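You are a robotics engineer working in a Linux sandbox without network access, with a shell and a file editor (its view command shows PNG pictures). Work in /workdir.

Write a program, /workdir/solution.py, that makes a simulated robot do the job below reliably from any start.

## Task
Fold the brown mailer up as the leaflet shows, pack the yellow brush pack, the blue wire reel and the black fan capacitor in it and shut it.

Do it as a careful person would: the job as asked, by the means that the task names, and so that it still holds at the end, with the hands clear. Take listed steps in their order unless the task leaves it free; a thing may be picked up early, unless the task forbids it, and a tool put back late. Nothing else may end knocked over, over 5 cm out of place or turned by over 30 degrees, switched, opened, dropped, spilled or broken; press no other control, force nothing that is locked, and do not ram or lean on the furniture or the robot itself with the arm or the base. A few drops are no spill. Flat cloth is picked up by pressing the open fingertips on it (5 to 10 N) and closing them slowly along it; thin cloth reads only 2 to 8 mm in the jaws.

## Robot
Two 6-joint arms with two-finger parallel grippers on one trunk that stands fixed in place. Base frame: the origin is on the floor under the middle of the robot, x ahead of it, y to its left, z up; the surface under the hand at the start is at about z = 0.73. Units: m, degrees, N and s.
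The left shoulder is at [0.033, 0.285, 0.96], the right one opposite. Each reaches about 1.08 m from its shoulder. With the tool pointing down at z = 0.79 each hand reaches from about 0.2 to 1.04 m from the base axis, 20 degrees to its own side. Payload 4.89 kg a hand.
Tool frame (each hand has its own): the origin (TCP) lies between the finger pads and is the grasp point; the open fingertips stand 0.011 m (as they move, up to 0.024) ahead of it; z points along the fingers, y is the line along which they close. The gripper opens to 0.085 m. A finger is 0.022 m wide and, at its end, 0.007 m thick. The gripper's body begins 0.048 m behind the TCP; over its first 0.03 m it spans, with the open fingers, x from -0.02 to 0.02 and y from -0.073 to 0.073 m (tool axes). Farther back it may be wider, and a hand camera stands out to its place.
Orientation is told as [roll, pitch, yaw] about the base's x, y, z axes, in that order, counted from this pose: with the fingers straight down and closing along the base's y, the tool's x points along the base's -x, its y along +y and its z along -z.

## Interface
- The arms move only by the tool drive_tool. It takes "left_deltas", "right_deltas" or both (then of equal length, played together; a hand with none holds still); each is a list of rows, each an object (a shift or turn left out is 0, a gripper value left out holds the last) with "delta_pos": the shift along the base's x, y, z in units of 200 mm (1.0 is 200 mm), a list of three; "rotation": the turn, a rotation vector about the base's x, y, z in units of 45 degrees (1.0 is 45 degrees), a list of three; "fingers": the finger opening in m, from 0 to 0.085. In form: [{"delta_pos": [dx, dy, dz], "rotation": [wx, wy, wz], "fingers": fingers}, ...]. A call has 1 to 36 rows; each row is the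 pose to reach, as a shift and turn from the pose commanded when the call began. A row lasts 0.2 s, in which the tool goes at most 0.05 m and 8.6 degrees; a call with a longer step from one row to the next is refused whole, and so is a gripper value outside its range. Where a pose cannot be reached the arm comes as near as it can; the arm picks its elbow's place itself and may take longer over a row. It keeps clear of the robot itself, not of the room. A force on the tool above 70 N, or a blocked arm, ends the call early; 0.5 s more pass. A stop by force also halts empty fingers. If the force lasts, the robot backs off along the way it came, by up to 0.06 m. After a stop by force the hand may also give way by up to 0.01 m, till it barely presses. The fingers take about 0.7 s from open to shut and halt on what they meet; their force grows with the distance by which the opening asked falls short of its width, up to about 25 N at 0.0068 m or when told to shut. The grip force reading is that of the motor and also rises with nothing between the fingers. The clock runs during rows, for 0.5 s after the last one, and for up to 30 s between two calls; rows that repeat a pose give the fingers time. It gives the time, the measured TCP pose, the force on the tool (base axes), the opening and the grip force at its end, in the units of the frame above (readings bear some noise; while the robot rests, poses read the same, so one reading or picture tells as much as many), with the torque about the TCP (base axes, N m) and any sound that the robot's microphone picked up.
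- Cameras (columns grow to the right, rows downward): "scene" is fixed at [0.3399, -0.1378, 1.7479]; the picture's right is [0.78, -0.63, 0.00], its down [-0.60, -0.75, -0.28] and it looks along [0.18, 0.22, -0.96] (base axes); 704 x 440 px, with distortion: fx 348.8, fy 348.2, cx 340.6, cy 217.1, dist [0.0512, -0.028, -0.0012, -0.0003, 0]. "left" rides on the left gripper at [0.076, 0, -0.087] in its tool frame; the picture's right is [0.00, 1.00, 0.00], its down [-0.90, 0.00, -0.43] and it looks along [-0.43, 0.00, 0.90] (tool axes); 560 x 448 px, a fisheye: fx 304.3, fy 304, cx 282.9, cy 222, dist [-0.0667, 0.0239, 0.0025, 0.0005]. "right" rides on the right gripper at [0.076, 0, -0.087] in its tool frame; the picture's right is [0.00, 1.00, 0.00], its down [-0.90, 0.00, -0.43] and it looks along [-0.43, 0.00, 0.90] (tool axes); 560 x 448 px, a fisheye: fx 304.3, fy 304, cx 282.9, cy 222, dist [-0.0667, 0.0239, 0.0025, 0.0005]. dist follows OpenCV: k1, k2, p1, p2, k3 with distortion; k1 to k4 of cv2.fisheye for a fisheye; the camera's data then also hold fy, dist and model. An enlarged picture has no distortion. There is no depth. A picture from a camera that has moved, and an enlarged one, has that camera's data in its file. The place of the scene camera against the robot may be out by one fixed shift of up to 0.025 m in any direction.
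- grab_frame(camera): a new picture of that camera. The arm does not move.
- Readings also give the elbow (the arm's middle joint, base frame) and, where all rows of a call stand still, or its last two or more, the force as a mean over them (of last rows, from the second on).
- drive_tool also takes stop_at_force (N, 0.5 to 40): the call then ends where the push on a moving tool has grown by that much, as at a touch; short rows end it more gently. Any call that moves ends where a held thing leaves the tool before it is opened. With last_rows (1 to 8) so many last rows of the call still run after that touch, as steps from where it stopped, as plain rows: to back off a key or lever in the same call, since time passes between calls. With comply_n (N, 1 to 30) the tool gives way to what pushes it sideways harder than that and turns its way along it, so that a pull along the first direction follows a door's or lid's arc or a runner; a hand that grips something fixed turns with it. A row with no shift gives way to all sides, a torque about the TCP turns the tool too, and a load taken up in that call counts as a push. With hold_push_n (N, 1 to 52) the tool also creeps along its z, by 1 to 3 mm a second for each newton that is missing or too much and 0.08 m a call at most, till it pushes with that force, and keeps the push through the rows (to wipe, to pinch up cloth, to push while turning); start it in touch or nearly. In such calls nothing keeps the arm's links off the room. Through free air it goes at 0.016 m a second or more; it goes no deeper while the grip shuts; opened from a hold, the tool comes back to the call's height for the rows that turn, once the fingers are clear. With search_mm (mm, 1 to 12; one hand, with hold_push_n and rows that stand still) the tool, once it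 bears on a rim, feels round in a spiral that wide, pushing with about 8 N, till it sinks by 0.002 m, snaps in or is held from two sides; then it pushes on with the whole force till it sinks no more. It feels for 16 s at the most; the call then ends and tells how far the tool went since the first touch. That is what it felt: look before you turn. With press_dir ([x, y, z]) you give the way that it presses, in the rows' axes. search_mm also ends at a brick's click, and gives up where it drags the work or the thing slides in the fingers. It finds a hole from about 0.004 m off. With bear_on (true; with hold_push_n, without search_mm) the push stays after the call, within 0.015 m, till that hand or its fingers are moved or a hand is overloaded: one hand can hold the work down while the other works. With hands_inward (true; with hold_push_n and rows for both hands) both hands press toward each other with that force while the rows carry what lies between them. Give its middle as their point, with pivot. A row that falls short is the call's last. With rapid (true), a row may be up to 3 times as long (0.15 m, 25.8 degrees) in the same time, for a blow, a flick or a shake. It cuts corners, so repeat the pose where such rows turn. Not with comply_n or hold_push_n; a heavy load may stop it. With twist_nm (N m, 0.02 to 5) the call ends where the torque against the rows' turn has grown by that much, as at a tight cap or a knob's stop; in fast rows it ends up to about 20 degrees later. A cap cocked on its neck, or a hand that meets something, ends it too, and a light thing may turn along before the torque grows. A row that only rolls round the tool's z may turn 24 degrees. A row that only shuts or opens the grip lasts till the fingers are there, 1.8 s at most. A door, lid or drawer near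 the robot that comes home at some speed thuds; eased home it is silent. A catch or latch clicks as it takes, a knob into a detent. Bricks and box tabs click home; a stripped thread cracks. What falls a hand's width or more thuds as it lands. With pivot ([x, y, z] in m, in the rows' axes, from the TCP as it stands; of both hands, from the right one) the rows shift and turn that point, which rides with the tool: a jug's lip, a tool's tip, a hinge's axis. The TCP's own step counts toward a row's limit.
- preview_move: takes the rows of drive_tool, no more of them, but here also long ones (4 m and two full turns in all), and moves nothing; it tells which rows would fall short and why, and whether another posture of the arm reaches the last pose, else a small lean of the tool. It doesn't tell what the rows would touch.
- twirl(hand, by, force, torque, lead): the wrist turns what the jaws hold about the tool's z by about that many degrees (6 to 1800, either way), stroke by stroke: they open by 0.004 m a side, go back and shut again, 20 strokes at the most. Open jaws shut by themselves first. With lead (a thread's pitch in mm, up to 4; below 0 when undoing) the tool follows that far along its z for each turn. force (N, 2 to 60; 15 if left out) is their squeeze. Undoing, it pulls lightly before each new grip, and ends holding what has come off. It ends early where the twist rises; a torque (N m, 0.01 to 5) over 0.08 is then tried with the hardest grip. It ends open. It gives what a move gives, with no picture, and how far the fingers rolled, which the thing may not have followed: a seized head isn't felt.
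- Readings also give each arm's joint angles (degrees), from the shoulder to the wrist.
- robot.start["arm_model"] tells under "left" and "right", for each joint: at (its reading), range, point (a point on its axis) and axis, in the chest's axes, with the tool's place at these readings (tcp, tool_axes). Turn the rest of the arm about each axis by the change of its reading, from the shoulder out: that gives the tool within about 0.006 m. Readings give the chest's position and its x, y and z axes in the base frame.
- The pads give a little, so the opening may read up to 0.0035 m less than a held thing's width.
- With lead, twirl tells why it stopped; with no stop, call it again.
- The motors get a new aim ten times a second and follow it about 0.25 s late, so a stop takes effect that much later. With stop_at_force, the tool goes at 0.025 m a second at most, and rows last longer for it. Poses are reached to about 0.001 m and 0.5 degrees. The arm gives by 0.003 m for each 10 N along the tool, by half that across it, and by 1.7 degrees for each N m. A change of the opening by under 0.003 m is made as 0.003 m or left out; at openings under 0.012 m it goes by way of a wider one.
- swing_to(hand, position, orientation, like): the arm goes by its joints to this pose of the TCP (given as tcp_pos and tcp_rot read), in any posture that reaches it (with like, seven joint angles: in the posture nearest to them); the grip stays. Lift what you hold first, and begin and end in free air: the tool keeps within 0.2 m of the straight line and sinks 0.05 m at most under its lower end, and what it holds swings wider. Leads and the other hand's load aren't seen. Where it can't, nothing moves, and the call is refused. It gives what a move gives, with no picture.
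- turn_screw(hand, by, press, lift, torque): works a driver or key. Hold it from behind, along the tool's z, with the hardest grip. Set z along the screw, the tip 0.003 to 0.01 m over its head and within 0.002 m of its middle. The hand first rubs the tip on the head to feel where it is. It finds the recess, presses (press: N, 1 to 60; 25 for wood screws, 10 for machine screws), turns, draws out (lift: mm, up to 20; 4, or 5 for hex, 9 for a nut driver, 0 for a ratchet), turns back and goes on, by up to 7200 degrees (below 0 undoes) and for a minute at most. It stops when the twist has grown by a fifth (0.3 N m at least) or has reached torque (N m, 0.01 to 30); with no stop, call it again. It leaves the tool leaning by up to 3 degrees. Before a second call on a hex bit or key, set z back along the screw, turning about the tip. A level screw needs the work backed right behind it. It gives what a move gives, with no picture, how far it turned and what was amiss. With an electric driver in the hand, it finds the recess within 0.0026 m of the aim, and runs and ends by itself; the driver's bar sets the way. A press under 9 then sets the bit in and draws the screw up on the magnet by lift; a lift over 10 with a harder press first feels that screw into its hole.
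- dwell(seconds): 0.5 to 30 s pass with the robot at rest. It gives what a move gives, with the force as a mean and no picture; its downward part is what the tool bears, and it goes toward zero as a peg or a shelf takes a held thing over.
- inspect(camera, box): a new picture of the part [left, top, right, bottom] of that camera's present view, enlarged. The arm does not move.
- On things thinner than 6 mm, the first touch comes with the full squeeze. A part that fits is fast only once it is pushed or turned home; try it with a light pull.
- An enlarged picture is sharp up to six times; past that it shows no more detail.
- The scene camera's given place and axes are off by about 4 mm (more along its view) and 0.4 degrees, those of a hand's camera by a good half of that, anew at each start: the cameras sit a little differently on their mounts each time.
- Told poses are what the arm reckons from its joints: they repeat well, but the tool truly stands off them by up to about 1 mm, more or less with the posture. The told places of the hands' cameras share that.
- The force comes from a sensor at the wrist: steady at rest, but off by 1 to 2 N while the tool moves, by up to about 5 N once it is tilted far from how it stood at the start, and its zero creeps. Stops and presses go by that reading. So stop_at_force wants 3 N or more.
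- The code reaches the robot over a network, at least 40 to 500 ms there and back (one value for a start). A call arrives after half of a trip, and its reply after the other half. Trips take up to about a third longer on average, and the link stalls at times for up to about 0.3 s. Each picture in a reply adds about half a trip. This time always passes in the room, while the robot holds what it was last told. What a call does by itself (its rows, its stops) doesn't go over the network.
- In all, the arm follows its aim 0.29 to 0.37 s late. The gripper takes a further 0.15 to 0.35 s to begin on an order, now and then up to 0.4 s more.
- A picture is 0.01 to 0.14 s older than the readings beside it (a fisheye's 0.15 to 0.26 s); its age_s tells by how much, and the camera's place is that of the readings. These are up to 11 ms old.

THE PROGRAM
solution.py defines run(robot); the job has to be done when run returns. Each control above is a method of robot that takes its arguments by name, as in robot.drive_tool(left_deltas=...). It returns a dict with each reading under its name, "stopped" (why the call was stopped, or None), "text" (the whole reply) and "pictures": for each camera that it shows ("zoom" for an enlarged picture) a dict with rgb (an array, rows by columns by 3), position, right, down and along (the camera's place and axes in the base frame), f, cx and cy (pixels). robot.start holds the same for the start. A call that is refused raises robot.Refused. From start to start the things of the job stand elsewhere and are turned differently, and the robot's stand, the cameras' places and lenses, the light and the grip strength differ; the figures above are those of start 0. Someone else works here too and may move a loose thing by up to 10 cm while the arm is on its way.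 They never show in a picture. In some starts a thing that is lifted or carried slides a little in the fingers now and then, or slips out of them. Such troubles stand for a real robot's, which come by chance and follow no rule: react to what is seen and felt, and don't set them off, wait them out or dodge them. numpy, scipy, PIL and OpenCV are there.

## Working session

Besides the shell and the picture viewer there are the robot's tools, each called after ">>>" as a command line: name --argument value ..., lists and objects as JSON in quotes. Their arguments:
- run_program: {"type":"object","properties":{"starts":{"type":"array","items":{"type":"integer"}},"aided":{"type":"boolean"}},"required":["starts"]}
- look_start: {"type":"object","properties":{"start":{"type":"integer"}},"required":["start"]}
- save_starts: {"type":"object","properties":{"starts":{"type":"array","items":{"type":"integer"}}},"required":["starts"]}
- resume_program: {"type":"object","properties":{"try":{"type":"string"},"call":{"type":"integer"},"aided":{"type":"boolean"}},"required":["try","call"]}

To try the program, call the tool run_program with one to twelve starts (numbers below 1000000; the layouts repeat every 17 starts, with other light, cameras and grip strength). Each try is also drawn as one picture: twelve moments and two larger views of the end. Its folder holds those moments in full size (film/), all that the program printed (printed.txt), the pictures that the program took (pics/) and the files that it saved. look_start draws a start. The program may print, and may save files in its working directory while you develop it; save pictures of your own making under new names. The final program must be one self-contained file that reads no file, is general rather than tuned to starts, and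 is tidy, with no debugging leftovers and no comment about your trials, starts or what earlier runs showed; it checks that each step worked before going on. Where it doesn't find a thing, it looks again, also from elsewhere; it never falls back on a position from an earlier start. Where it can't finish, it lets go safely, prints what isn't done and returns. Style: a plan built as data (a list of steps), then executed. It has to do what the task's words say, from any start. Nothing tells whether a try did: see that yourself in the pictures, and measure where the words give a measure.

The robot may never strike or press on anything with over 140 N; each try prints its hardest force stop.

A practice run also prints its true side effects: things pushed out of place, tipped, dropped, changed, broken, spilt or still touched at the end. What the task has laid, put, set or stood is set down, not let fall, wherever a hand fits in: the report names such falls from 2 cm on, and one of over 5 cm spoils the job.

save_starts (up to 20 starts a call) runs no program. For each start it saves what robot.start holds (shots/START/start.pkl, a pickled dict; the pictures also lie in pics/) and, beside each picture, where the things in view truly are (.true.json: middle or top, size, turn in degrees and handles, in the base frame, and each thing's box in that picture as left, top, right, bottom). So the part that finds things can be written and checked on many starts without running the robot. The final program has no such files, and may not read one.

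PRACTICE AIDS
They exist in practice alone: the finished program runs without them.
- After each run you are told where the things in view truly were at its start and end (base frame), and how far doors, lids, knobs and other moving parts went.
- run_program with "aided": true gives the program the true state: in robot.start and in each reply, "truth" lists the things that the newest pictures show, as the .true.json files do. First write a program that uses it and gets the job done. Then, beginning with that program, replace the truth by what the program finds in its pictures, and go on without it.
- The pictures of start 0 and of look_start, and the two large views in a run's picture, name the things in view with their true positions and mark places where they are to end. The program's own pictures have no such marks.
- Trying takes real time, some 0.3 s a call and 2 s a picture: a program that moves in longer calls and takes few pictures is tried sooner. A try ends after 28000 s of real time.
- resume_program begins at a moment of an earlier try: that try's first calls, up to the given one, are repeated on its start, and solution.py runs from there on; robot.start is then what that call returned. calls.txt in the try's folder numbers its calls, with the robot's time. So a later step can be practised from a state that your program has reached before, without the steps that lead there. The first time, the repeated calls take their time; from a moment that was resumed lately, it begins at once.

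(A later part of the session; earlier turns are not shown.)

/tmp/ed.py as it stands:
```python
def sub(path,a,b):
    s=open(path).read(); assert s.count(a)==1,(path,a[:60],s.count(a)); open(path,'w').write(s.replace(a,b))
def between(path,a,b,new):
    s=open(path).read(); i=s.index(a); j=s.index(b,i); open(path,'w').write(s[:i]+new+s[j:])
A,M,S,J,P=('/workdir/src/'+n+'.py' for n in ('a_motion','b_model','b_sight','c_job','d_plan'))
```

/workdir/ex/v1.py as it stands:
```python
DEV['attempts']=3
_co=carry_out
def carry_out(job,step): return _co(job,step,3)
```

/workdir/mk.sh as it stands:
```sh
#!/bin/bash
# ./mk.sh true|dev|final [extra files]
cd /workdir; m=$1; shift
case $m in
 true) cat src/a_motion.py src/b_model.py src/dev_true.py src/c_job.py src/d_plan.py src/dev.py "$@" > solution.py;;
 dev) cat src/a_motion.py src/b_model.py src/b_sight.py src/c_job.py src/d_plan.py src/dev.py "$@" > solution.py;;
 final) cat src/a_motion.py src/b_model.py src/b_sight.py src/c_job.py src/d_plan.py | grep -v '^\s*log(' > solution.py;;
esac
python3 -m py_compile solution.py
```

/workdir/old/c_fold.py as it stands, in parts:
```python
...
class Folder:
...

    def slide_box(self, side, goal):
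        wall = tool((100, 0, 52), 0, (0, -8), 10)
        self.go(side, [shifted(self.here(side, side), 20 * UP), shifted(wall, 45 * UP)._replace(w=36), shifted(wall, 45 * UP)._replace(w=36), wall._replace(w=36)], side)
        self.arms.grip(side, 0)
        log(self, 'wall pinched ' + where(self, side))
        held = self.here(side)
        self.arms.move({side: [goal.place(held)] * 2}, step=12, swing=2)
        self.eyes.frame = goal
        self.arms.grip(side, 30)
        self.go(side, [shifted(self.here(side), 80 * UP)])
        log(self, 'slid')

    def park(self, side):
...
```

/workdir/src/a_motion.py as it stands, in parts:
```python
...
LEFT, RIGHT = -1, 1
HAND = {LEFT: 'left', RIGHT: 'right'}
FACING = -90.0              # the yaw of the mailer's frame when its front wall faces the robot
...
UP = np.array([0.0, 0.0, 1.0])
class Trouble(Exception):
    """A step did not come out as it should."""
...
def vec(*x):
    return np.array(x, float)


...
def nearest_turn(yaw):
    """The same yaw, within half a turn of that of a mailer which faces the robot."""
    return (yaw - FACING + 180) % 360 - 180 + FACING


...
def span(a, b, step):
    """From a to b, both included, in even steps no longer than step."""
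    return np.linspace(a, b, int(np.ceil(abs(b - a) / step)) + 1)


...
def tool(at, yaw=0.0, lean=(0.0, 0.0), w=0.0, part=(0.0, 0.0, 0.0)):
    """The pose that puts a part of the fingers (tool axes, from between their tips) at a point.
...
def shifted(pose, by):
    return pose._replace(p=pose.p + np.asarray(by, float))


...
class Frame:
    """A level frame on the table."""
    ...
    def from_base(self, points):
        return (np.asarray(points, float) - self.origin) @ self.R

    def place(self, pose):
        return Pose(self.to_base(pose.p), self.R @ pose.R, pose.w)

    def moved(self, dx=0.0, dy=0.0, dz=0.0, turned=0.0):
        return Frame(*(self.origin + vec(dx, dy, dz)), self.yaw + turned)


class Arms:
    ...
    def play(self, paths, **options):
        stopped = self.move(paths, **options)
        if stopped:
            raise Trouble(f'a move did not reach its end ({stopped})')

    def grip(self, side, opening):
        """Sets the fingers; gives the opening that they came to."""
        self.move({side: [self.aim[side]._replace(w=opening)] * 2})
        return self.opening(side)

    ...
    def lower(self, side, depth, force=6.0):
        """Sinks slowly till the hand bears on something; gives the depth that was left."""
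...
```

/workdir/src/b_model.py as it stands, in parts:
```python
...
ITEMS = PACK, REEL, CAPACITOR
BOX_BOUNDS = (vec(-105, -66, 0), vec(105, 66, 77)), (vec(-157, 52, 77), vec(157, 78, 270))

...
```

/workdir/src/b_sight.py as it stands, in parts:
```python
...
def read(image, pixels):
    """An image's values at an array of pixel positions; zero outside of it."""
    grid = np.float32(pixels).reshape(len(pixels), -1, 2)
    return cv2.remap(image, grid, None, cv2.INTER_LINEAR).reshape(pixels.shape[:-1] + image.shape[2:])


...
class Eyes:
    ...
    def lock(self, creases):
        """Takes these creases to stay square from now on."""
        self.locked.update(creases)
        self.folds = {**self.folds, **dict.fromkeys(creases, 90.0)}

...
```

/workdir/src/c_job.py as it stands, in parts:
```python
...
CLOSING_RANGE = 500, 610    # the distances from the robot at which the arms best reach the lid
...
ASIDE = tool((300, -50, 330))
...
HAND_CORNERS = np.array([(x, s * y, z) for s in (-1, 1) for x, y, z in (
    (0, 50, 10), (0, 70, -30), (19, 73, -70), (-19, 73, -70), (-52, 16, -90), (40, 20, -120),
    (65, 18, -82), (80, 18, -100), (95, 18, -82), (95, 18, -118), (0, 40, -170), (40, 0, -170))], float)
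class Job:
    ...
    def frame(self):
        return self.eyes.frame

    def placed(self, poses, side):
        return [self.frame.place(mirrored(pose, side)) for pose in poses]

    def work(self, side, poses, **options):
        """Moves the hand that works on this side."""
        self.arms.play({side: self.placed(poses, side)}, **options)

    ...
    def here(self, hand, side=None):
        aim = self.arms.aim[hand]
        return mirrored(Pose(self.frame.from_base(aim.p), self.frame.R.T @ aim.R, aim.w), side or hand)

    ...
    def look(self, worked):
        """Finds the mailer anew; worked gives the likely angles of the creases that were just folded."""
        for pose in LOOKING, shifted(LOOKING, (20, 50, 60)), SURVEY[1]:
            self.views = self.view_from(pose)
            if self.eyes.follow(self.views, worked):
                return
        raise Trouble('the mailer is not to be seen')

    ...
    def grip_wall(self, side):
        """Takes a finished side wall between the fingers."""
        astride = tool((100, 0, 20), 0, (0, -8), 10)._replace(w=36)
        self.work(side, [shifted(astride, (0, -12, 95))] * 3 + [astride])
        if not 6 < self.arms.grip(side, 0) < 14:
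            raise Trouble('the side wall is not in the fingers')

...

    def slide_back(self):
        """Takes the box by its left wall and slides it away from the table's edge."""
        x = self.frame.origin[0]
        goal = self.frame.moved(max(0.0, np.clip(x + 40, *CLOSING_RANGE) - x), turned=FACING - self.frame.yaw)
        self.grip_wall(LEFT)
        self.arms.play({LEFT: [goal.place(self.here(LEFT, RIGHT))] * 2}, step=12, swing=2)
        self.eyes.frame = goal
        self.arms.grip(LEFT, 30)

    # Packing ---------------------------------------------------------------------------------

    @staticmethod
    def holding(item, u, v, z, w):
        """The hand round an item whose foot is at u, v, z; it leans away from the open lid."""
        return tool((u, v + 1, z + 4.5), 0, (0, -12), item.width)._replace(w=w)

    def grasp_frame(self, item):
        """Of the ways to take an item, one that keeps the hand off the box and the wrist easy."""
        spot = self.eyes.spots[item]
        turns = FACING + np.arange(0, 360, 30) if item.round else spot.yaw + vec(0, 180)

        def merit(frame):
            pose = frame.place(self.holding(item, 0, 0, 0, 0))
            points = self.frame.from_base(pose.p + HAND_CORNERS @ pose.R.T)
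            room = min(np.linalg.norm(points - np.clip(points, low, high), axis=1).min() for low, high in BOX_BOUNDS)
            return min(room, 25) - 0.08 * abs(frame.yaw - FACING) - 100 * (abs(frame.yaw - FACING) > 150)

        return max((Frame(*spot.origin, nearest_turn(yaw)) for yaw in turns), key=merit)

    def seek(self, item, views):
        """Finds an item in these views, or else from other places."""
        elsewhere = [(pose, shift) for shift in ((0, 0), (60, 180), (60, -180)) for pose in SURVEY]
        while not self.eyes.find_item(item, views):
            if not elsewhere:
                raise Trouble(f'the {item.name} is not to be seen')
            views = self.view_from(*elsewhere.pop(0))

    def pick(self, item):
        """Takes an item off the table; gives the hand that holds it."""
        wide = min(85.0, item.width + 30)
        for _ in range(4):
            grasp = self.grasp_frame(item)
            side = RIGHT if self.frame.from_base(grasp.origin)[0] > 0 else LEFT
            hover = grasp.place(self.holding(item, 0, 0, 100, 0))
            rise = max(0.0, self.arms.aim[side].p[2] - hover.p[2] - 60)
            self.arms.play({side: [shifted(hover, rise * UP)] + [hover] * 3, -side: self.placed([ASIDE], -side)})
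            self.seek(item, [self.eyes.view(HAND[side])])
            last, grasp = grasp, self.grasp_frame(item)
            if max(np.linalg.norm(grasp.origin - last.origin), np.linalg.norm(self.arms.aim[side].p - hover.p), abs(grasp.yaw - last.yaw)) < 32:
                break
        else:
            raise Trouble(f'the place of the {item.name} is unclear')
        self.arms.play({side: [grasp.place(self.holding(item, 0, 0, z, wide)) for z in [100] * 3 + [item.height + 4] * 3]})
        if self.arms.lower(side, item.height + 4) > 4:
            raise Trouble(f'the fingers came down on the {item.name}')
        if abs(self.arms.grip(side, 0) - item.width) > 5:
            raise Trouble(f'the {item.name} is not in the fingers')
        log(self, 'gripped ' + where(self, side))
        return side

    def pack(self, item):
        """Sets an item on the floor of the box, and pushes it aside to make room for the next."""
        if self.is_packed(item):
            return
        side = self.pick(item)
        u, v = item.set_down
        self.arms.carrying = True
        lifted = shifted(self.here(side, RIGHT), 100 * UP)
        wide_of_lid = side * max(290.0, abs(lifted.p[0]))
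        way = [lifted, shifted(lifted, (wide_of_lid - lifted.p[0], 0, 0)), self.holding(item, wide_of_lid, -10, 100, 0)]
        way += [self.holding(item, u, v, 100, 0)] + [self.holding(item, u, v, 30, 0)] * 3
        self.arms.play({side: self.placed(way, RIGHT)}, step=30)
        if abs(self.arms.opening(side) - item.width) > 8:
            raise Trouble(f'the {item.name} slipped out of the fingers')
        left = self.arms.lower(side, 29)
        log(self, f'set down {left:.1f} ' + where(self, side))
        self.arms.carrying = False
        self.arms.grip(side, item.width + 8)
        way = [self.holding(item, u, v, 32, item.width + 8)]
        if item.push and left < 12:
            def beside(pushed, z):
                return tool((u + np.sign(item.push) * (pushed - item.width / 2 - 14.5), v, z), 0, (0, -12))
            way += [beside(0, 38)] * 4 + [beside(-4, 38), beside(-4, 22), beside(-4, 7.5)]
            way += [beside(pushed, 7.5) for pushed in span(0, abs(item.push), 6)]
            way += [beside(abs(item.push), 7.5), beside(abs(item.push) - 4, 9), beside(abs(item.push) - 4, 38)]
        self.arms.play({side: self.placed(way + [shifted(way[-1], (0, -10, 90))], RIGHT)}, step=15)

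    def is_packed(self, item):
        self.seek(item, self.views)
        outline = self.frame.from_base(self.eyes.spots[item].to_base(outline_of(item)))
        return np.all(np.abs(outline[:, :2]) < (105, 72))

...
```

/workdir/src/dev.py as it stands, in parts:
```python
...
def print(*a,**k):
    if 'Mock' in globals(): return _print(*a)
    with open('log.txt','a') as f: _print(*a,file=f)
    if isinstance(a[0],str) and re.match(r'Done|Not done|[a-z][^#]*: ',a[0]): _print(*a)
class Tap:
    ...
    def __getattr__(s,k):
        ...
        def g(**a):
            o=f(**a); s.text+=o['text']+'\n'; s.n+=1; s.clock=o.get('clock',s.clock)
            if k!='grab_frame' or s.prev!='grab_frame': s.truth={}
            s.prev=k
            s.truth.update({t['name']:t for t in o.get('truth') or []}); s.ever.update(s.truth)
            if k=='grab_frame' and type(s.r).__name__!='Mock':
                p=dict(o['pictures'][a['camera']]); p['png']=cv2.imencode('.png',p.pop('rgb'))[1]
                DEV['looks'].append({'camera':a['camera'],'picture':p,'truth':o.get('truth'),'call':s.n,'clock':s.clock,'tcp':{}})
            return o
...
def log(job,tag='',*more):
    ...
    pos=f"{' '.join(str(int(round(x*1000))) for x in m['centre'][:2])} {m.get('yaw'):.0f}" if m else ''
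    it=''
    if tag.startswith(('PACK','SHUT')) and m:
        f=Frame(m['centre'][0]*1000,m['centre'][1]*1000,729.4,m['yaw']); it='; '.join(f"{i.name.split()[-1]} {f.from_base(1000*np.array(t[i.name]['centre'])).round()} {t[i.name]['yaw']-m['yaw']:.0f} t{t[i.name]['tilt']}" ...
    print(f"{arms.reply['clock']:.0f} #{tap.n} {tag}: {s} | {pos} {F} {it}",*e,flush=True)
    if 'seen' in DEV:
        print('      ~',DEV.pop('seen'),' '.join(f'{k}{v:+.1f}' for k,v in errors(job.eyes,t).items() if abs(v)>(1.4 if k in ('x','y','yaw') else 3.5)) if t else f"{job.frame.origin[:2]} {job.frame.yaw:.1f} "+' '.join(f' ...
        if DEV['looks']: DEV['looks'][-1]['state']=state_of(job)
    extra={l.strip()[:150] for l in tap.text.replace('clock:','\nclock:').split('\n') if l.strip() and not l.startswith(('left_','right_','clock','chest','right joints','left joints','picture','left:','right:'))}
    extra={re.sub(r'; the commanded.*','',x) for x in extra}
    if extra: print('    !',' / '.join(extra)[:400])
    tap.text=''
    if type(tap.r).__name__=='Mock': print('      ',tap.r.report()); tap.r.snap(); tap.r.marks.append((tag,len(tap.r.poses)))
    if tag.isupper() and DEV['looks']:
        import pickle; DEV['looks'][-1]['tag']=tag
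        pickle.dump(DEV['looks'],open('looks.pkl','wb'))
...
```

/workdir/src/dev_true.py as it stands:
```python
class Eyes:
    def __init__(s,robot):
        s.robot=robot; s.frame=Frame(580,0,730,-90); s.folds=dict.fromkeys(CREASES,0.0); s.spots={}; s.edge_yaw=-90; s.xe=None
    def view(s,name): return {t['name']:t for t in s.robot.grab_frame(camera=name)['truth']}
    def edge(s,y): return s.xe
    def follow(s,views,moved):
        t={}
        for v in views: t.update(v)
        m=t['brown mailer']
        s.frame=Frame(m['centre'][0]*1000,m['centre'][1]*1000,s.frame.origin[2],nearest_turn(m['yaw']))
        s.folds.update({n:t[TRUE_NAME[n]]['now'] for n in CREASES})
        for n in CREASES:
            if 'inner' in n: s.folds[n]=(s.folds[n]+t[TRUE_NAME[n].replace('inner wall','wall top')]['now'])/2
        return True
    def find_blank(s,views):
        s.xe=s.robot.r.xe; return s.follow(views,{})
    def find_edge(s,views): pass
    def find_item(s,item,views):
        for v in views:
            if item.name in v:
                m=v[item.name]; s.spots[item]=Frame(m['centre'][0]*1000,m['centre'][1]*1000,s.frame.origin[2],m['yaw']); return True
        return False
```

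```bash
cd /workdir && python3 - <<'E'
exec(open('/tmp/ed.py').read())
between(J,"    def slide_back(self):","    # Packing ---",'''    def slide_box(self, side, goal):
        """Takes the box by a side wall and slides it to another frame."""
        self.grip_wall(side)
        self.arms.play({side: [goal.place(self.here(side, RIGHT))] * 2}, step=12, swing=2)
        self.eyes.frame = goal
        self.arms.grip(side, 30)

    def slide_back(self):
        x = self.frame.origin[0]
        self.slide_box(LEFT, self.frame.moved(max(0.0, np.clip(x + 40, *CLOSING_RANGE) - x), turned=FACING - self.frame.yaw))

''')
between(J,"    def grasp_frame(self, item):","    def seek(",'''    def room(self, item, grasp):
        """How far the hand stays from the box when it takes an item."""
        pose = grasp.place(self.holding(item, 0, 0, 0, 0))
        points = self.frame.from_base(pose.p + HAND_CORNERS @ pose.R.T)
        return min(np.linalg.norm(points - np.clip(points, low, high), axis=1).min() for low, high in BOX_BOUNDS)

    def grasp_frame(self, item):
        """Of the ways to take an item, one that keeps the hand off the box and the wrist easy."""
        def merit(grasp):
            twist = abs(grasp.yaw - FACING)
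            return min(self.room(item, grasp), 25) - 0.08 * twist - 100 * (twist > 150)

        spot = self.eyes.spots[item]
        turns = FACING + np.arange(0, 360, 30) if item.round else spot.yaw + vec(0, 180)
        return max((Frame(*spot.origin, nearest_turn(yaw)) for yaw in turns), key=merit)

''')
between(J,"    def pick(self, item):","        self.arms.play({side: [grasp.place(self.holding(item, 0, 0, z, wide))",'''    def hover(self, item):
        """Brings a hand over an item for a close look; gives that hand and the frame to take it in."""
        for _ in range(6):
            grasp = self.grasp_frame(item)
            side = RIGHT if self.frame.from_base(grasp.origin)[0] > 0 else LEFT
            if self.room(item, grasp) < 6:
                self.slide_box(-side, self.frame.moved(dy=50 * side))
                self.look({})
                self.seek(item, self.views)
                continue
            above = grasp.place(self.holding(item, 0, 0, 100, 0))
            rise = max(0.0, self.arms.aim[side].p[2] - above.p[2] - 60)
            self.arms.play({side: [shifted(above, rise * UP)] + [above] * 3, -side: self.placed([ASIDE], -side)})
            self.seek(item, [self.eyes.view(HAND[side])])
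            closer = self.grasp_frame(item)
            changes = closer.origin - grasp.origin, self.arms.aim[side].p - above.p, closer.yaw - grasp.yaw
            if max(map(np.linalg.norm, changes)) < 32:
                return side, closer
        raise Trouble(f'the place of the {item.name} is unclear')

    def pick(self, item):
        """Takes an item off the table; gives the hand that holds it."""
        side, grasp = self.hover(item)
        wide = min(85.0, item.width + 30)
''')
between(J,"        way = [self.holding(item, u, v, 32, item.width + 8)]","    def is_packed",'''        self.arms.play({side: self.placed([self.holding(item, u, v, 32, item.width + 8)], RIGHT)}, step=15)
        if item.push and left < 12:
            self.push_aside(item, side)
        self.work(side, [shifted(self.here(side), (0, -15, 110))], step=25)

    def push_aside(self, item, side):
        """Makes room for the next item with the shut fingers."""
        def beside(pushed, z):
            u, v = item.set_down
            pose = tool((u + np.sign(item.push) * (pushed - item.width / 2 - 14.5), v, z), 0, (0, -12))
            return self.frame.place(pose)

        far = abs(item.push)
        self.arms.play({side: [beside(0, 38)] * 4 + [beside(-4, 38)] + [beside(-4, 27)] * 2})
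        if self.arms.lower(side, 19.5) < 4:
            way = [beside(pushed, 7.5) for pushed in [*span(0, far, 6), far]]
            self.arms.play({side: way + [beside(far - 4, 9), beside(far - 4, 38)]}, step=15)

''')
sub(J,'"""Sets an item on the floor of the box, and pushes it aside to make room for the next."""','"""Sets an item on the floor of the box."""')
sub(M,"(vec(-157, 52, 77), vec(157, 78, 270))","(vec(-157, 46, 0), vec(157, 72, 270))")
sub('/workdir/src/dev.py',"            o=f(**a); s.text+=","            o=f(**a)\n            if 'limit at' in str(o.get('stopped')): print('   HARD',o['text'].replace('\\n',' | '),'\\n   BEFORE',getattr(s,'lasttext','').replace('\\n',' | '))\n            s.lasttext=o['text']; s.text+=")
sub('/workdir/src/dev.py',"'picture','left:'","'picture','taken','stops so far','left:'")
sub('/workdir/src/dev_true.py',"    def find_edge(","    def lock(s,c): pass\n    def find_edge(")
E
./mk.sh dev ex/v1.py; sed -n '/def pick/,/def is_packed/p' src/c_job.py; cd rep && timeout 560 python3 full.py > /tmp/full.txt 2>&1; grep -vE '^\s*$' /tmp/full.txt | cut -c1-150 | sed -n '/RAISE THE RIGHT OUTER/,$p' | head -60
```

```text
    def pick(self, item):
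        """Takes an item off the table; gives the hand that holds it."""
        side, grasp = self.hover(item)
        wide = min(85.0, item.width + 30)
        self.arms.play({side: [grasp.place(self.holding(item, 0, 0, z, wide)) for z in [100] * 3 + [item.height + 4] * 3]})
        if self.arms.lower(side, item.height + 4) > 4:
            raise Trouble(f'the fingers came down on the {item.name}')
        if abs(self.arms.grip(side, 0) - item.width) > 5:
            raise Trouble(f'the {item.name} is not in the fingers')
        log(self, 'gripped ' + where(self, side))
        return side

    def pack(self, item):
        """Sets an item on the floor of the box."""
        if self.is_packed(item):
            return
        side = self.pick(item)
        u, v = item.set_down
        self.arms.carrying = True
        lifted = shifted(self.here(side, RIGHT), 100 * UP)
        wide_of_lid = side * max(290.0, abs(lifted.p[0]))
        way = [lifted, shifted(lifted, (wide_of_lid - lifted.p[0], 0, 0)), self.holding(item, wide_of_lid, -10, 100, 0)]
        way += [self.holding(item, u, v, 100, 0)] + [self.holding(item, u, v, 30, 0)] * 3
        self.arms.play({side: self.placed(way, RIGHT)}, step=30)
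        if abs(self.arms.opening(side) - item.width) > 8:
            raise Trouble(f'the {item.name} slipped out of the fingers')
        left = self.arms.lower(side, 29)
        log(self, f'set down {left:.1f} ' + where(self, side))
        self.arms.carrying = False
        self.arms.grip(side, item.width + 8)
        self.arms.play({side: self.placed([self.holding(item, u, v, 32, item.width + 8)], RIGHT)}, step=15)
        if item.push and left < 12:
            self.push_aside(item, side)
        self.work(side, [shifted(self.here(side), (0, -15, 110))], step=25)

    def push_aside(self, item, side):
        """Makes room for the next item with the shut fingers."""
        def beside(pushed, z):
            u, v = item.set_down
            pose = tool((u + np.sign(item.push) * (pushed - item.width / 2 - 14.5), v, z), 0, (0, -12))
            return self.frame.place(pose)

        far = abs(item.push)
        self.arms.play({side: [beside(0, 38)] * 4 + [beside(-4, 38)] + [beside(-4, 27)] * 2})
        if self.arms.lower(side, 19.5) < 4:
            way = [beside(pushed, 7.5) for pushed in [*span(0, far, 6), far]]
            self.arms.play({side: way + [beside(far - 4, 9), beside(far - 4, 38)]}, step=15)

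    def is_packed(self, item):
226 #111 RAISE THE RIGHT OUTER WALL: F=87 ro=46 rt=1 ri=1 | 533 51 -88  
       | gap 52
235 #116 back wall held 22 2.2: B=85 | 533 51 -89 L[0 -3 11] 
       | gap 100
241 #118 pushed: B=87 lbe=100 lo=42 ro=91 rt=69 ri=10 | 533 55 -89 L[0 -2 10] R[1 0 4] 
       r followerA / r inner wall 1; | gap 100
243 #119 rolled: rfe=90 rbe=91 rt=99 ri=15 | 534 55 -89 L[0 -2 10] R[0 0 7] 
       | gap 100
245 #120 rolled: lbe=96 ri=48 | 534 53 -89 L[0 -2 9] R[-2 0 5] 
       | gap 100
249 #122 squeezed tip[98.9  0.5 10. ] w9.2: rbe=89 rt=90 ri=90 | 535 52 -89 L[0 -2 9] 
    ! sound: click
       r linkB / r outer wall 1; | gap 86
251 #123 latched:  | 535 52 -89 L[0 -2 9] 
       | gap 100
261 #128 seated tip[98.2 -9.9 75.6] w0.0: B=85 lbe=93 | 535 52 -89 R[0 0 27] 
       | gap 83
264 #132 ROLL DOWN THE RIGHT INNER WALL:  | 535 52 -89  
       | gap 100
277 #137 pushed: lo=91 lt=70 li=10 | 535 50 -89 L[-3 0 3] R[4 0 0] 
       l followerB / l inner wall 0; | gap 100
279 #138 rolled: lt=94 li=20 | 535 51 -89 L[-2 0 7] 
       | gap 100
281 #139 rolled: lfe=90 lbe=91 lt=97 li=48 | 535 52 -89 L[1 0 6] 
       | gap 97
285 #141 squeezed tip[-100.1   -0.    10. ] w9.2: lt=90 li=90 | 535 52 -89  
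    ! sound: click
       l linkA / l outer wall 4; | gap 60
288 #142 latched:  | 535 52 -89  
       | gap 76
296 #148 seated tip[-98.1  -9.9  75.6] w0.0:  | 535 52 -89 L[1 0 27] 
       | gap 71
300 #152 ROLL DOWN THE LEFT INNER WALL:  | 535 52 -89  
       | gap 100
310 #159 SLIDE THE BOX BACK FROM THE TABLE'S EDGE:  | 575 52 -90  
       | gap 100
321 #164 gripped tip[312.9  25.8   4.4] w39.8:  | 575 52 -90  
       | gap 100
329 #166 set down 1.9 tip[-26.    9.    7.4] w39.8:  | 575 52 -90 R[0 0 6] 
       | gap 1000
342 #175 PACK THE YELLOW BRUSH PACK:  | 575 52 -90  pack [-61.  10.  11.] -6 t0; reel [312. 145.   8.] 90 t0; capacitor [-318.   85.    8.] 196 t0
       r followerA / yellow brush pack 1; | gap 100
352 #180 gripped tip[312.2 146.    4.4] w51.9: F=85 | 575 52 -90  
       | gap 100
360 #182 set down 1.8 tip[ 27.  -16.    7.3] w51.9:  | 575 52 -90 R[0 0 6] 
       | gap 1000
373 #191 PACK THE BLUE WIRE REEL:  | 575 52 -90  pack [-61.  10.  11.] -6 t0; reel [ 56. -16.  11.] 93 t0; capacitor [-318.   85.    8.] 196 t0
       blue wire reel / r followerB 0; | gap 100
383 #196 gripped tip[-318.1   86.     4.4] w37.8: tuck=0 | 575 52 -90  
       | gap 100
391 #198 set down 1.9 tip[ 3.  22.   7.4] w37.8:  | 575 52 -90 L[0 0 6] 
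       | gap 1000
398 #204 PACK THE BLACK FAN CAPACITOR:  | 575 52 -90  pack [-61.  10.  11.] -6 t0; reel [ 56. -16.  11.] 93 t0; capacitor [ 3. 21. 11.] 180 t0
       | gap 100
414 #213 wing over: lid=-2 rw=150 | 574 52 -90 L[-2 0 32] 
       | gap 100
426 #219 FOLD THE RIGHT WING: lid=0 lbe=89 rw=89 | 575 53 -90  
       | gap 100
441 #227 wing over: lid=-2 lw=151 | 574 53 -90 R[1 0 32] 
       | gap 100
```

>>> run_program --starts '[118,119,120,121,122,123,124,125,126,127,134]' --aided true

```text
start 118: the program ran to its end; ended at 773 s after 317 calls; force stops 0; side effects: none; picture: runs/039_start118/film.png
truly, at the start (base frame, m): brown mailer middle [0.696, 0.023, 0.731], turned -142.0 degrees; yellow brush pack middle [0.679, -0.337, 0.738], turned -177.0 degrees; brown mailer inside top [0.699, 0.02, 0.733], turned -142.0 degrees; blue wire reel middle [0.799, -0.39, 0.738], turned -87.0 degrees; black fan capacitor middle [0.666, 0.28, 0.738], turned 64.0 degrees; brown mailer left front ear middle [0.737, 0.181, 0.731], turned to -0.0 degrees (shut 90.0, open 0.0); brown mailer right lid wing middle [0.725, -0.208, 0.731], turned to 0.0 degrees (shut 90.0, open 0.0); brown mailer right back ear middle [0.656, -0.134, 0.731], turned to 0.0 degrees (shut 90.0, open 0.0); brown mailer front wall middle [0.634, 0.102, 0.731], turned to 0.0 degrees (shut 90.0, open 0.0); brown mailer left outer wall middle [0.806, 0.109, 0.731], turned to 0.0 degrees (shut 90.0, open 0.0); brown mailer left wall top middle [0.838, 0.134, 0.731], turned to 0.0 degrees (shut 90.0, open 0.0); brown mailer right inner wall middle [0.523, -0.112, 0.731], turned to 0.0 degrees (shut 90.0, open 0.0); brown mailer left inner wall middle [0.869, 0.158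, 0.731], turned to 0.0 degrees (shut 90.0, open 0.0); brown mailer right wall top middle [0.554, -0.088, 0.731], turned to 0.0 degrees (shut 90.0, open 0.0); brown mailer right outer wall middle [0.586, -0.063, 0.731], turned to -0.0 degrees (shut 90.0, open 0.0); brown mailer lid middle [0.819, -0.134, 0.731], turned to 0.0 degrees (shut 90.0, open 0.0)
truly, at the end (base frame, m): brown mailer middle [0.61, -0.004, 0.731], turned -89.0 degrees; brown mailer left wall top middle [0.608, 0.096, 0.804], turned to 93.0 degrees (shut 90.0, open 0.0); brown mailer right wall top middle [0.611, -0.105, 0.805], turned to 90.3 degrees (shut 90.0, open 0.0); brown mailer lid middle [0.61, -0.004, 0.804], turned to 89.6 degrees (shut 90.0, open 0.0); brown mailer left lid wing middle [0.609, 0.085, 0.776], turned to 94.6 degrees (shut 90.0, open 0.0); brown mailer right lid wing middle [0.611, -0.094, 0.776], turned to 94.4 degrees (shut 90.0, open 0.0); brown mailer left outer wall middle [0.608, 0.099, 0.768], turned to 89.6 degrees (shut 90.0, open 0.0); brown mailer left inner wall middle [0.608, 0.092, 0.768], turned to 86.4 degrees (shut 90.0, open 0.0); brown mailer right outer wall middle [0.611, -0.108, 0.768], turned to 89.6 degrees (shut 90.0, open 0.0); brown mailer right inner wall middle [0.611, -0.101, 0.768], turned to 89.2 degrees (shut 90.0, open 0.0); brown mailer tuck flap middle [0.548, -0.005, 0.77], turned to 90.1 degrees (shut 90.0, open 0.0); brown mailer front wall middle [0.545, -0.005, 0.768], turned to 89.3 degrees (shut 90.0, open 0.0); brown mailer back wall middle [0.673, -0.004, 0.768], turned to 91.0 degrees (shut 90.0, open 0.0)
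truly, parts that move: brown mailer left front ear turns from 90 (shut) to 0 (open) degrees: -0 at the start, -27.1 to 155.3 on the way, 89.6 at the end; brown mailer right lid wing turns from 90 (shut) to 0 (open) degrees: 0 at the start, 0 to 160.9 on the way, 94.4 at the end; brown mailer right back ear turns from 90 (shut) to 0 (open) degrees: 0 at the start, -1.1 to 153.5 on the way, 89.6 at the end; brown mailer front wall turns from 90 (shut) to 0 (open) degrees: 0 at the start, -5.1 to 146.3 on the way, 89.3 at the end; brown mailer left outer wall turns from 90 (shut) to 0 (open) degrees: 0 at the start, -0.1 to 90.4 on the way, 89.6 at the end; brown mailer left wall top turns from 90 (shut) to 0 (open) degrees: 0 at the start, -0.4 to 99.7 on the way, 93 at the end; brown mailer right inner wall turns from 90 (shut) to 0 (open) degrees: 0 at the start, 0 to 109.5 on the way, 89.2 at the end; brown mailer left inner wall turns from 90 (shut) to 0 (open) degrees: 0 at the start, 0 to 108.7 on the way, 86.4 at the end
pack the yellow brush pack: the yellow brush pack is not in the fingers
pack the yellow brush pack: the yellow brush pack is not in the box
Done.

start 119: the program ran to its end; ended at 746 s after 308 calls; force stops 0; side effects: none; picture: runs/039_start119/film.png
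truly, at the start (base frame, m): brown mailer middle [0.569, 0.062, 0.731], turned -54.0 degrees; yellow brush pack middle [0.527, -0.327, 0.738], turned 49.0 degrees; brown mailer inside top [0.572, 0.064, 0.733], turned -54.0 degrees; blue wire reel middle [0.682, -0.299, 0.738], turned -167.0 degrees; black fan capacitor middle [0.584, 0.329, 0.738], turned 138.0 degrees; brown mailer right front ear middle [0.564, -0.101, 0.731], turned to -0.0 degrees (shut 90.0, open 0.0); brown mailer back wall middle [0.65, 0.121, 0.731], turned to -0.0 degrees (shut 90.0, open 0.0); brown mailer left back ear middle [0.573, 0.224, 0.731], turned to 0.0 degrees (shut 90.0, open 0.0); brown mailer lid middle [0.73, 0.179, 0.731], turned to 0.0 degrees (shut 90.0, open 0.0); brown mailer left lid wing middle [0.66, 0.276, 0.731], turned to 0.0 degrees (shut 90.0, open 0.0); brown mailer right inner wall middle [0.697, -0.116, 0.731], turned to 0.0 degrees (shut 90.0, open 0.0); brown mailer right wall top middle [0.674, -0.084, 0.731], turned to 0.0 degrees (shut 90.0, open 0.0); brown mailer left outer wall middle [0.486, 0.175, 0.731], turned to 0.0 degrees (shut 90.0, open 0.0); brown mailer right outer wall middle [0.651, -0.052, 0.731], turned to 0.0 degrees (shut 90.0, open 0.0); brown mailer left wall top middle [0.463, 0.207, 0.731], turned to 0.0 degrees (shut 90.0, open 0.0); brown mailer tuck flap middle [0.807, 0.234, 0.731], turned to -0.0 degrees (shut 90.0, open 0.0)
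truly, at the end (base frame, m): brown mailer middle [0.52, 0.001, 0.731], turned -90.0 degrees; brown mailer left wall top middle [0.519, 0.101, 0.804], turned to 94.0 degrees (shut 90.0, open 0.0); brown mailer right wall top middle [0.52, -0.1, 0.804], turned to 91.2 degrees (shut 90.0, open 0.0); brown mailer lid middle [0.52, 0.001, 0.803], turned to 90.3 degrees (shut 90.0, open 0.0); brown mailer left lid wing middle [0.52, 0.09, 0.776], turned to 95.1 degrees (shut 90.0, open 0.0); brown mailer right lid wing middle [0.52, -0.09, 0.776], turned to 93.5 degrees (shut 90.0, open 0.0); brown mailer left outer wall middle [0.519, 0.104, 0.768], turned to 89.6 degrees (shut 90.0, open 0.0); brown mailer right outer wall middle [0.52, -0.103, 0.768], turned to 89.6 degrees (shut 90.0, open 0.0); brown mailer left inner wall middle [0.519, 0.097, 0.768], turned to 85.4 degrees (shut 90.0, open 0.0); brown mailer right inner wall middle [0.52, -0.096, 0.768], turned to 88.2 degrees (shut 90.0, open 0.0); brown mailer tuck flap middle [0.458, 0.0, 0.769], turned to 89.4 degrees (shut 90.0, open 0.0); brown mailer front wall middle [0.455, 0.0, 0.768], turned to 89.3 degrees (shut 90.0, open 0.0); brown mailer back wall middle [0.583, 0.001, 0.768], turned to 91.0 degrees (shut 90.0, open 0.0)
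truly, parts that move: brown mailer right front ear turns from 90 (shut) to 0 (open) degrees: -0 at the start, -27.9 to 154.8 on the way, 89.6 at the end; brown mailer back wall turns from 90 (shut) to 0 (open) degrees: -0 at the start, -1 to 91 on the way, 91 at the end; brown mailer left back ear turns from 90 (shut) to 0 (open) degrees: 0 at the start, -3.8 to 154.9 on the way, 89.6 at the end; brown mailer lid turns from 90 (shut) to 0 (open) degrees: 0 at the start, -6.2 to 90.3 on the way, 90.3 at the end; brown mailer left lid wing turns from 90 (shut) to 0 (open) degrees: 0 at the start, 0 to 161.9 on the way, 95.1 at the end; brown mailer right inner wall turns from 90 (shut) to 0 (open) degrees: 0 at the start, 0 to 109 on the way, 88.2 at the end; brown mailer right wall top turns from 90 (shut) to 0 (open) degrees: 0 at the start, 0 to 99.2 on the way, 91.2 at the end; brown mailer left outer wall turns from 90 (shut) to 0 (open) degrees: 0 at the start, -0.1 to 90.4 on the way, 89.6 at the end
Done.

start 120: the program ran to its end; ended at 649 s after 301 calls; force stops 0; side effects: none; picture: runs/039_start120/film.png
truly, at the start (base frame, m): brown mailer middle [0.683, 0.057, 0.731], turned -81.0 degrees; yellow brush pack middle [0.644, -0.346, 0.738], turned 118.0 degrees; brown mailer inside top [0.687, 0.057, 0.733], turned -81.0 degrees; blue wire reel middle [0.819, -0.273, 0.738], turned 70.0 degrees; black fan capacitor middle [0.748, 0.377, 0.738], turned 116.0 degrees; brown mailer left wall top middle [0.655, 0.234, 0.731], turned to 0.0 degrees (shut 90.0, open 0.0); brown mailer left outer wall middle [0.662, 0.195, 0.731], turned to 0.0 degrees (shut 90.0, open 0.0); brown mailer left inner wall middle [0.649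, 0.273, 0.731], turned to 0.0 degrees (shut 90.0, open 0.0); brown mailer left back ear middle [0.761, 0.199, 0.731], turned to 0.0 degrees (shut 90.0, open 0.0); brown mailer left front ear middle [0.565, 0.169, 0.731], turned to -0.0 degrees (shut 90.0, open 0.0); brown mailer left lid wing middle [0.862, 0.205, 0.731], turned to 0.0 degrees (shut 90.0, open 0.0); brown mailer right inner wall middle [0.717, -0.16, 0.731], turned to 0.0 degrees (shut 90.0, open 0.0); brown mailer back wall middle [0.783, 0.072, 0.731], turned to -0.0 degrees (shut 90.0, open 0.0); brown mailer front wall middle [0.584, 0.041, 0.731], turned to 0.0 degrees (shut 90.0, open 0.0); brown mailer right wall top middle [0.711, -0.121, 0.731], turned to 0.0 degrees (shut 90.0, open 0.0); brown mailer lid middle [0.88, 0.087, 0.731], turned to 0.0 degrees (shut 90.0, open 0.0)
truly, at the end (base frame, m): black fan capacitor middle [0.748, 0.377, 0.738], turned 116.0 degrees; brown mailer left wall top middle [0.623, 0.099, 0.804], turned to 93.4 degrees (shut 90.0, open 0.0); brown mailer right wall top middle [0.626, -0.101, 0.804], turned to 90.5 degrees (shut 90.0, open 0.0); brown mailer lid middle [0.625, -0.001, 0.803], turned to 90.6 degrees (shut 90.0, open 0.0); brown mailer left lid wing middle [0.624, 0.089, 0.775], turned to 94.2 degrees (shut 90.0, open 0.0); brown mailer right lid wing middle [0.626, -0.092, 0.775], turned to 92.7 degrees (shut 90.0, open 0.0); brown mailer left outer wall middle [0.623, 0.103, 0.768], turned to 89.6 degrees (shut 90.0, open 0.0); brown mailer left inner wall middle [0.623, 0.095, 0.768], turned to 86.0 degrees (shut 90.0, open 0.0); brown mailer right outer wall middle [0.626, -0.104, 0.768], turned to 89.6 degrees (shut 90.0, open 0.0);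 brown mailer right inner wall middle [0.626, -0.097, 0.768], turned to 88.9 degrees (shut 90.0, open 0.0); brown mailer front wall middle [0.56, -0.002, 0.768], turned to 89.3 degrees (shut 90.0, open 0.0); brown mailer tuck flap middle [0.563, -0.002, 0.768], turned to 89.1 degrees (shut 90.0, open 0.0)
truly, parts that move: brown mailer left wall top turns from 90 (shut) to 0 (open) degrees: 0 at the start, -0.4 to 99.6 on the way, 93.4 at the end; brown mailer left outer wall turns from 90 (shut) to 0 (open) degrees: 0 at the start, -0.1 to 90.4 on the way, 89.6 at the end; brown mailer left inner wall turns from 90 (shut) to 0 (open) degrees: 0 at the start, 0 to 109.4 on the way, 86 at the end; brown mailer left back ear turns from 90 (shut) to 0 (open) degrees: 0 at the start, -3.6 to 152.9 on the way, 89.6 at the end; brown mailer left front ear turns from 90 (shut) to 0 (open) degrees: -0 at the start, -24.4 to 156.5 on the way, 89.6 at the end; brown mailer left lid wing turns from 90 (shut) to 0 (open) degrees: 0 at the start, 0 to 160.9 on the way, 94.2 at the end; brown mailer right inner wall turns from 90 (shut) to 0 (open) degrees: 0 at the start, 0 to 109.5 on the way, 88.9 at the end; brown mailer back wall turns from 90 (shut) to 0 (open) degrees: -0 at the start, -1 to 91 on the way, 91 at the end
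Done.

start 121: the program ran to its end; ended at 801 s after 293 calls; force stops 0; side effects: none; picture: runs/039_start121/film.png
truly, at the start (base frame, m): brown mailer middle [0.474, 0.119, 0.731], turned -70.0 degrees; yellow brush pack middle [0.496, -0.244, 0.738], turned -27.0 degrees; brown mailer inside top [0.478, 0.12, 0.733], turned -70.0 degrees; blue wire reel middle [0.579, -0.189, 0.738], turned -89.0 degrees; black fan capacitor middle [0.567, 0.447, 0.738], turned -126.0 degrees; brown mailer right inner wall middle [0.55, -0.087, 0.731], turned to 0.0 degrees (shut 90.0, open 0.0); brown mailer left lid wing middle [0.621, 0.3, 0.731], turned to 0.0 degrees (shut 90.0, open 0.0); brown mailer right wall top middle [0.536, -0.05, 0.731], turned to 0.0 degrees (shut 90.0, open 0.0); brown mailer right outer wall middle [0.522, -0.013, 0.731], turned to 0.0 degrees (shut 90.0, open 0.0); brown mailer tuck flap middle [0.751, 0.22, 0.731], turned to -0.0 degrees (shut 90.0, open 0.0); brown mailer right front ear middle [0.425, -0.036, 0.731], turned to -0.0 degrees (shut 90.0, open 0.0); brown mailer lid middle [0.661, 0.188, 0.731], turned to -0.0 degrees (shut 90.0, open 0.0); brown mailer left back ear middle [0.523, 0.274, 0.731], turned to 0.0 degrees (shut 90.0, open 0.0); brown mailer right back ear middle [0.612, 0.032, 0.731], turned to 0.0 degrees (shut 90.0, open 0.0); brown mailer back wall middle [0.569, 0.154, 0.731], turned to -0.0 degrees (shut 90.0, open 0.0); brown mailer left outer wall middle [0.426, 0.25, 0.731], turned to 0.0 degrees (shut 90.0, open 0.0)
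truly, at the end (base frame, m): brown mailer right wall top middle [0.498, -0.031, 0.804], turned to 91.7 degrees (shut 90.0, open 0.0); brown mailer left wall top middle [0.501, 0.169, 0.804], turned to 93.4 degrees (shut 90.0, open 0.0); brown mailer lid middle [0.5, 0.069, 0.803], turned to 90.0 degrees (shut 90.0, open 0.0); brown mailer right lid wing middle [0.499, -0.02, 0.776], turned to 97.6 degrees (shut 90.0, open 0.0); brown mailer left lid wing middle [0.501, 0.158, 0.776], turned to 96.1 degrees (shut 90.0, open 0.0); brown mailer right outer wall middle [0.498, -0.035, 0.768], turned to 89.6 degrees (shut 90.0, open 0.0); brown mailer right inner wall middle [0.498, -0.028, 0.768], turned to 87.7 degrees (shut 90.0, open 0.0); brown mailer left outer wall middle [0.501, 0.172, 0.768], turned to 89.6 degrees (shut 90.0, open 0.0); brown mailer left inner wall middle [0.501, 0.165, 0.768], turned to 86.0 degrees (shut 90.0, open 0.0); brown mailer tuck flap middle [0.438, 0.07, 0.769], turned to 89.7 degrees (shut 90.0, open 0.0); brown mailer front wall middle [0.435, 0.07, 0.768], turned to 89.3 degrees (shut 90.0, open 0.0)
truly, parts that move: brown mailer right inner wall turns from 90 (shut) to 0 (open) degrees: 0 at the start, 0 to 109 on the way, 87.7 at the end; brown mailer left lid wing turns from 90 (shut) to 0 (open) degrees: 0 at the start, 0 to 163.5 on the way, 96.1 at the end; brown mailer right wall top turns from 90 (shut) to 0 (open) degrees: 0 at the start, 0 to 99.5 on the way, 91.7 at the end; brown mailer right outer wall turns from 90 (shut) to 0 (open) degrees: 0 at the start, -0.7 to 90.4 on the way, 89.6 at the end; brown mailer tuck flap turns from 90 (shut) to 0 (open) degrees: -0 at the start, -0 to 114.3 on the way, 89.7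 at the end; brown mailer right front ear turns from 90 (shut) to 0 (open) degrees: -0 at the start, -27.9 to 152.4 on the way, 89.6 at the end; brown mailer lid turns from 90 (shut) to 0 (open) degrees: -0 at the start, -7.2 to 90 on the way, 90 at the end; brown mailer left back ear turns from 90 (shut) to 0 (open) degrees: 0 at the start, -3.5 to 155.8 on the way, 89.6 at the end
Done.

start 122: the program ran to its end; ended at 699 s after 315 calls; force stops 0; side effects: none; picture: runs/039_start122/film.png
truly, at the start (base frame, m): brown mailer middle [0.552, 0.105, 0.731], turned -116.0 degrees; yellow brush pack middle [0.548, -0.265, 0.738], turned -127.0 degrees; brown mailer inside top [0.556, 0.104, 0.733], turned -116.0 degrees; blue wire reel middle [0.692, -0.303, 0.738], turned 126.0 degrees; black fan capacitor middle [0.615, 0.382, 0.738], turned -179.0 degrees; brown mailer right lid wing middle [0.681, -0.089, 0.731], turned to 0.0 degrees (shut 90.0, open 0.0); brown mailer right back ear middle [0.586, -0.054, 0.731], turned to 0.0 degrees (shut 90.0, open 0.0); brown mailer left front ear middle [0.519, 0.265, 0.731], turned to -0.0 degrees (shut 90.0, open 0.0); brown mailer left outer wall middle [0.613, 0.232, 0.731], turned to 0.0 degrees (shut 90.0, open 0.0); brown mailer tuck flap middle [0.818, -0.022, 0.731], turned to -0.0 degrees (shut 90.0, open 0.0); brown mailer left wall top middle [0.63, 0.268, 0.731], turned to 0.0 degrees (shut 90.0, open 0.0); brown mailer lid middle [0.732, 0.019, 0.731], turned to 0.0 degrees (shut 90.0, open 0.0); brown mailer left inner wall middle [0.647, 0.303, 0.731], turned to 0.0 degrees (shut 90.0, open 0.0); brown mailer right inner wall middle [0.457, -0.092, 0.731], turned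 to 0.0 degrees (shut 90.0, open 0.0); brown mailer right wall top middle [0.474, -0.057, 0.731], turned to 0.0 degrees (shut 90.0, open 0.0); brown mailer front wall middle [0.462, 0.149, 0.731], turned to 0.0 degrees (shut 90.0, open 0.0)
truly, at the end (base frame, m): brown mailer middle [0.518, 0.049, 0.731], turned -91.0 degrees; brown mailer right wall top middle [0.517, -0.051, 0.804], turned to 92.2 degrees (shut 90.0, open 0.0); brown mailer left wall top middle [0.52, 0.149, 0.804], turned to 92.6 degrees (shut 90.0, open 0.0); brown mailer lid middle [0.519, 0.049, 0.804], turned to 89.8 degrees (shut 90.0, open 0.0); brown mailer left lid wing middle [0.52, 0.139, 0.776], turned to 94.4 degrees (shut 90.0, open 0.0); brown mailer right lid wing middle [0.517, -0.041, 0.776], turned to 95.0 degrees (shut 90.0, open 0.0); brown mailer left outer wall middle [0.52, 0.152, 0.768], turned to 89.6 degrees (shut 90.0, open 0.0); brown mailer right outer wall middle [0.517, -0.055, 0.768], turned to 89.6 degrees (shut 90.0, open 0.0); brown mailer left inner wall middle [0.52, 0.145, 0.768], turned to 86.8 degrees (shut 90.0, open 0.0); brown mailer right inner wall middle [0.517, -0.048, 0.768], turned to 87.2 degrees (shut 90.0, open 0.0); brown mailer tuck flap middle [0.457, 0.05, 0.769], turned to 89.8 degrees (shut 90.0, open 0.0); brown mailer front wall middle [0.454, 0.05, 0.768], turned to 89.3 degrees (shut 90.0, open 0.0)
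truly, parts that move: brown mailer right lid wing turns from 90 (shut) to 0 (open) degrees: 0 at the start, 0 to 162.3 on the way, 95 at the end; brown mailer right back ear turns from 90 (shut) to 0 (open) degrees: 0 at the start, -1.1 to 153.1 on the way, 89.6 at the end; brown mailer left front ear turns from 90 (shut) to 0 (open) degrees: -0 at the start, -27.9 to 155 on the way, 89.6 at the end; brown mailer left outer wall turns from 90 (shut) to 0 (open) degrees: 0 at the start, -0.1 to 90.4 on the way, 89.6 at the end; brown mailer tuck flap turns from 90 (shut) to 0 (open) degrees: -0 at the start, -1.1 to 109.1 on the way, 89.8 at the end; brown mailer left wall top turns from 90 (shut) to 0 (open) degrees: 0 at the start, -0.4 to 99.7 on the way, 92.6 at the end; brown mailer lid turns from 90 (shut) to 0 (open) degrees: 0 at the start, -5.6 to 89.8 on the way, 89.8 at the end; brown mailer left inner wall turns from 90 (shut) to 0 (open) degrees: 0 at the start, 0 to 108.3 on the way, 86.8 at the end
Done.

start 123: the program ran to its end; ended at 797 s after 341 calls; force stops 0; side effects: none; picture: runs/039_start123/film.png
truly, at the start (base frame, m): brown mailer middle [0.53, 0.081, 0.731], turned -90.0 degrees; yellow brush pack middle [0.509, -0.268, 0.738], turned -179.0 degrees; brown mailer inside top [0.534, 0.081, 0.733], turned -90.0 degrees; blue wire reel middle [0.604, -0.215, 0.738], turned -136.0 degrees; black fan capacitor middle [0.59, 0.395, 0.738], turned 106.0 degrees; brown mailer left inner wall middle [0.529, 0.3, 0.731], turned to 0.0 degrees (shut 90.0, open 0.0); brown mailer left wall top middle [0.529, 0.261, 0.731], turned to 0.0 degrees (shut 90.0, open 0.0); brown mailer left back ear middle [0.628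, 0.211, 0.731], turned to 0.0 degrees (shut 90.0, open 0.0); brown mailer left outer wall middle [0.529, 0.221, 0.731], turned to 0.0 degrees (shut 90.0, open 0.0); brown mailer right inner wall middle [0.531, -0.138, 0.731], turned to 0.0 degrees (shut 90.0, open 0.0); brown mailer left lid wing middle [0.729, 0.202, 0.731], turned to 0.0 degrees (shut 90.0, open 0.0); brown mailer right back ear middle [0.63, -0.047, 0.731], turned to 0.0 degrees (shut 90.0, open 0.0); brown mailer right lid wing middle [0.73, -0.037, 0.731], turned to 0.0 degrees (shut 90.0, open 0.0); brown mailer right wall top middle [0.531, -0.099, 0.731], turned to 0.0 degrees (shut 90.0, open 0.0); brown mailer right outer wall middle [0.531, -0.059, 0.731], turned to 0.0 degrees (shut 90.0, open 0.0); brown mailer left front ear middle [0.43, 0.21, 0.731], turned to -0.0 degrees (shut 90.0, open 0.0)
truly, at the end (base frame, m): brown mailer middle [0.53, 0.001, 0.732], turned -111.0 degrees; yellow brush pack middle [0.554, 0.058, 0.741], turned 72.0 degrees; brown mailer inside top [0.534, -0.001, 0.733], turned -111.0 degrees; blue wire reel middle [0.494, -0.041, 0.742], turned 174.0 degrees; black fan capacitor middle [0.524, 0.026, 0.749], turned 72.0 degrees; brown mailer tuck flap middle [0.574, -0.016, 0.947], turned to -61.1 degrees (shut 90.0, open 0.0); brown mailer right lid wing middle [0.517, -0.089, 0.855], turned to 97.7 degrees (shut 90.0, open 0.0); brown mailer left lid wing middle [0.578, 0.075, 0.855], turned to 101.3 degrees (shut 90.0, open 0.0); brown mailer lid middle [0.572, -0.015, 0.864], turned to 19.5 degrees (shut 90.0, open 0.0); brown mailer right wall top middle [0.495, -0.093, 0.804], turned to 93.3 degrees (shut 90.0, open 0.0); brown mailer left wall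 top middle [0.565, 0.095, 0.804], turned to 94.9 degrees (shut 90.0, open 0.0); brown mailer right outer wall middle [0.494, -0.096, 0.768], turned to 89.6 degrees (shut 90.0, open 0.0); brown mailer right inner wall middle [0.496, -0.09, 0.768], turned to 86.1 degrees (shut 90.0, open 0.0); brown mailer front wall middle [0.47, 0.023, 0.768], turned to 89.6 degrees (shut 90.0, open 0.0); brown mailer left inner wall middle [0.564, 0.091, 0.768], turned to 84.5 degrees (shut 90.0, open 0.0); brown mailer left outer wall middle [0.566, 0.098, 0.768], turned to 89.6 degrees (shut 90.0, open 0.0)
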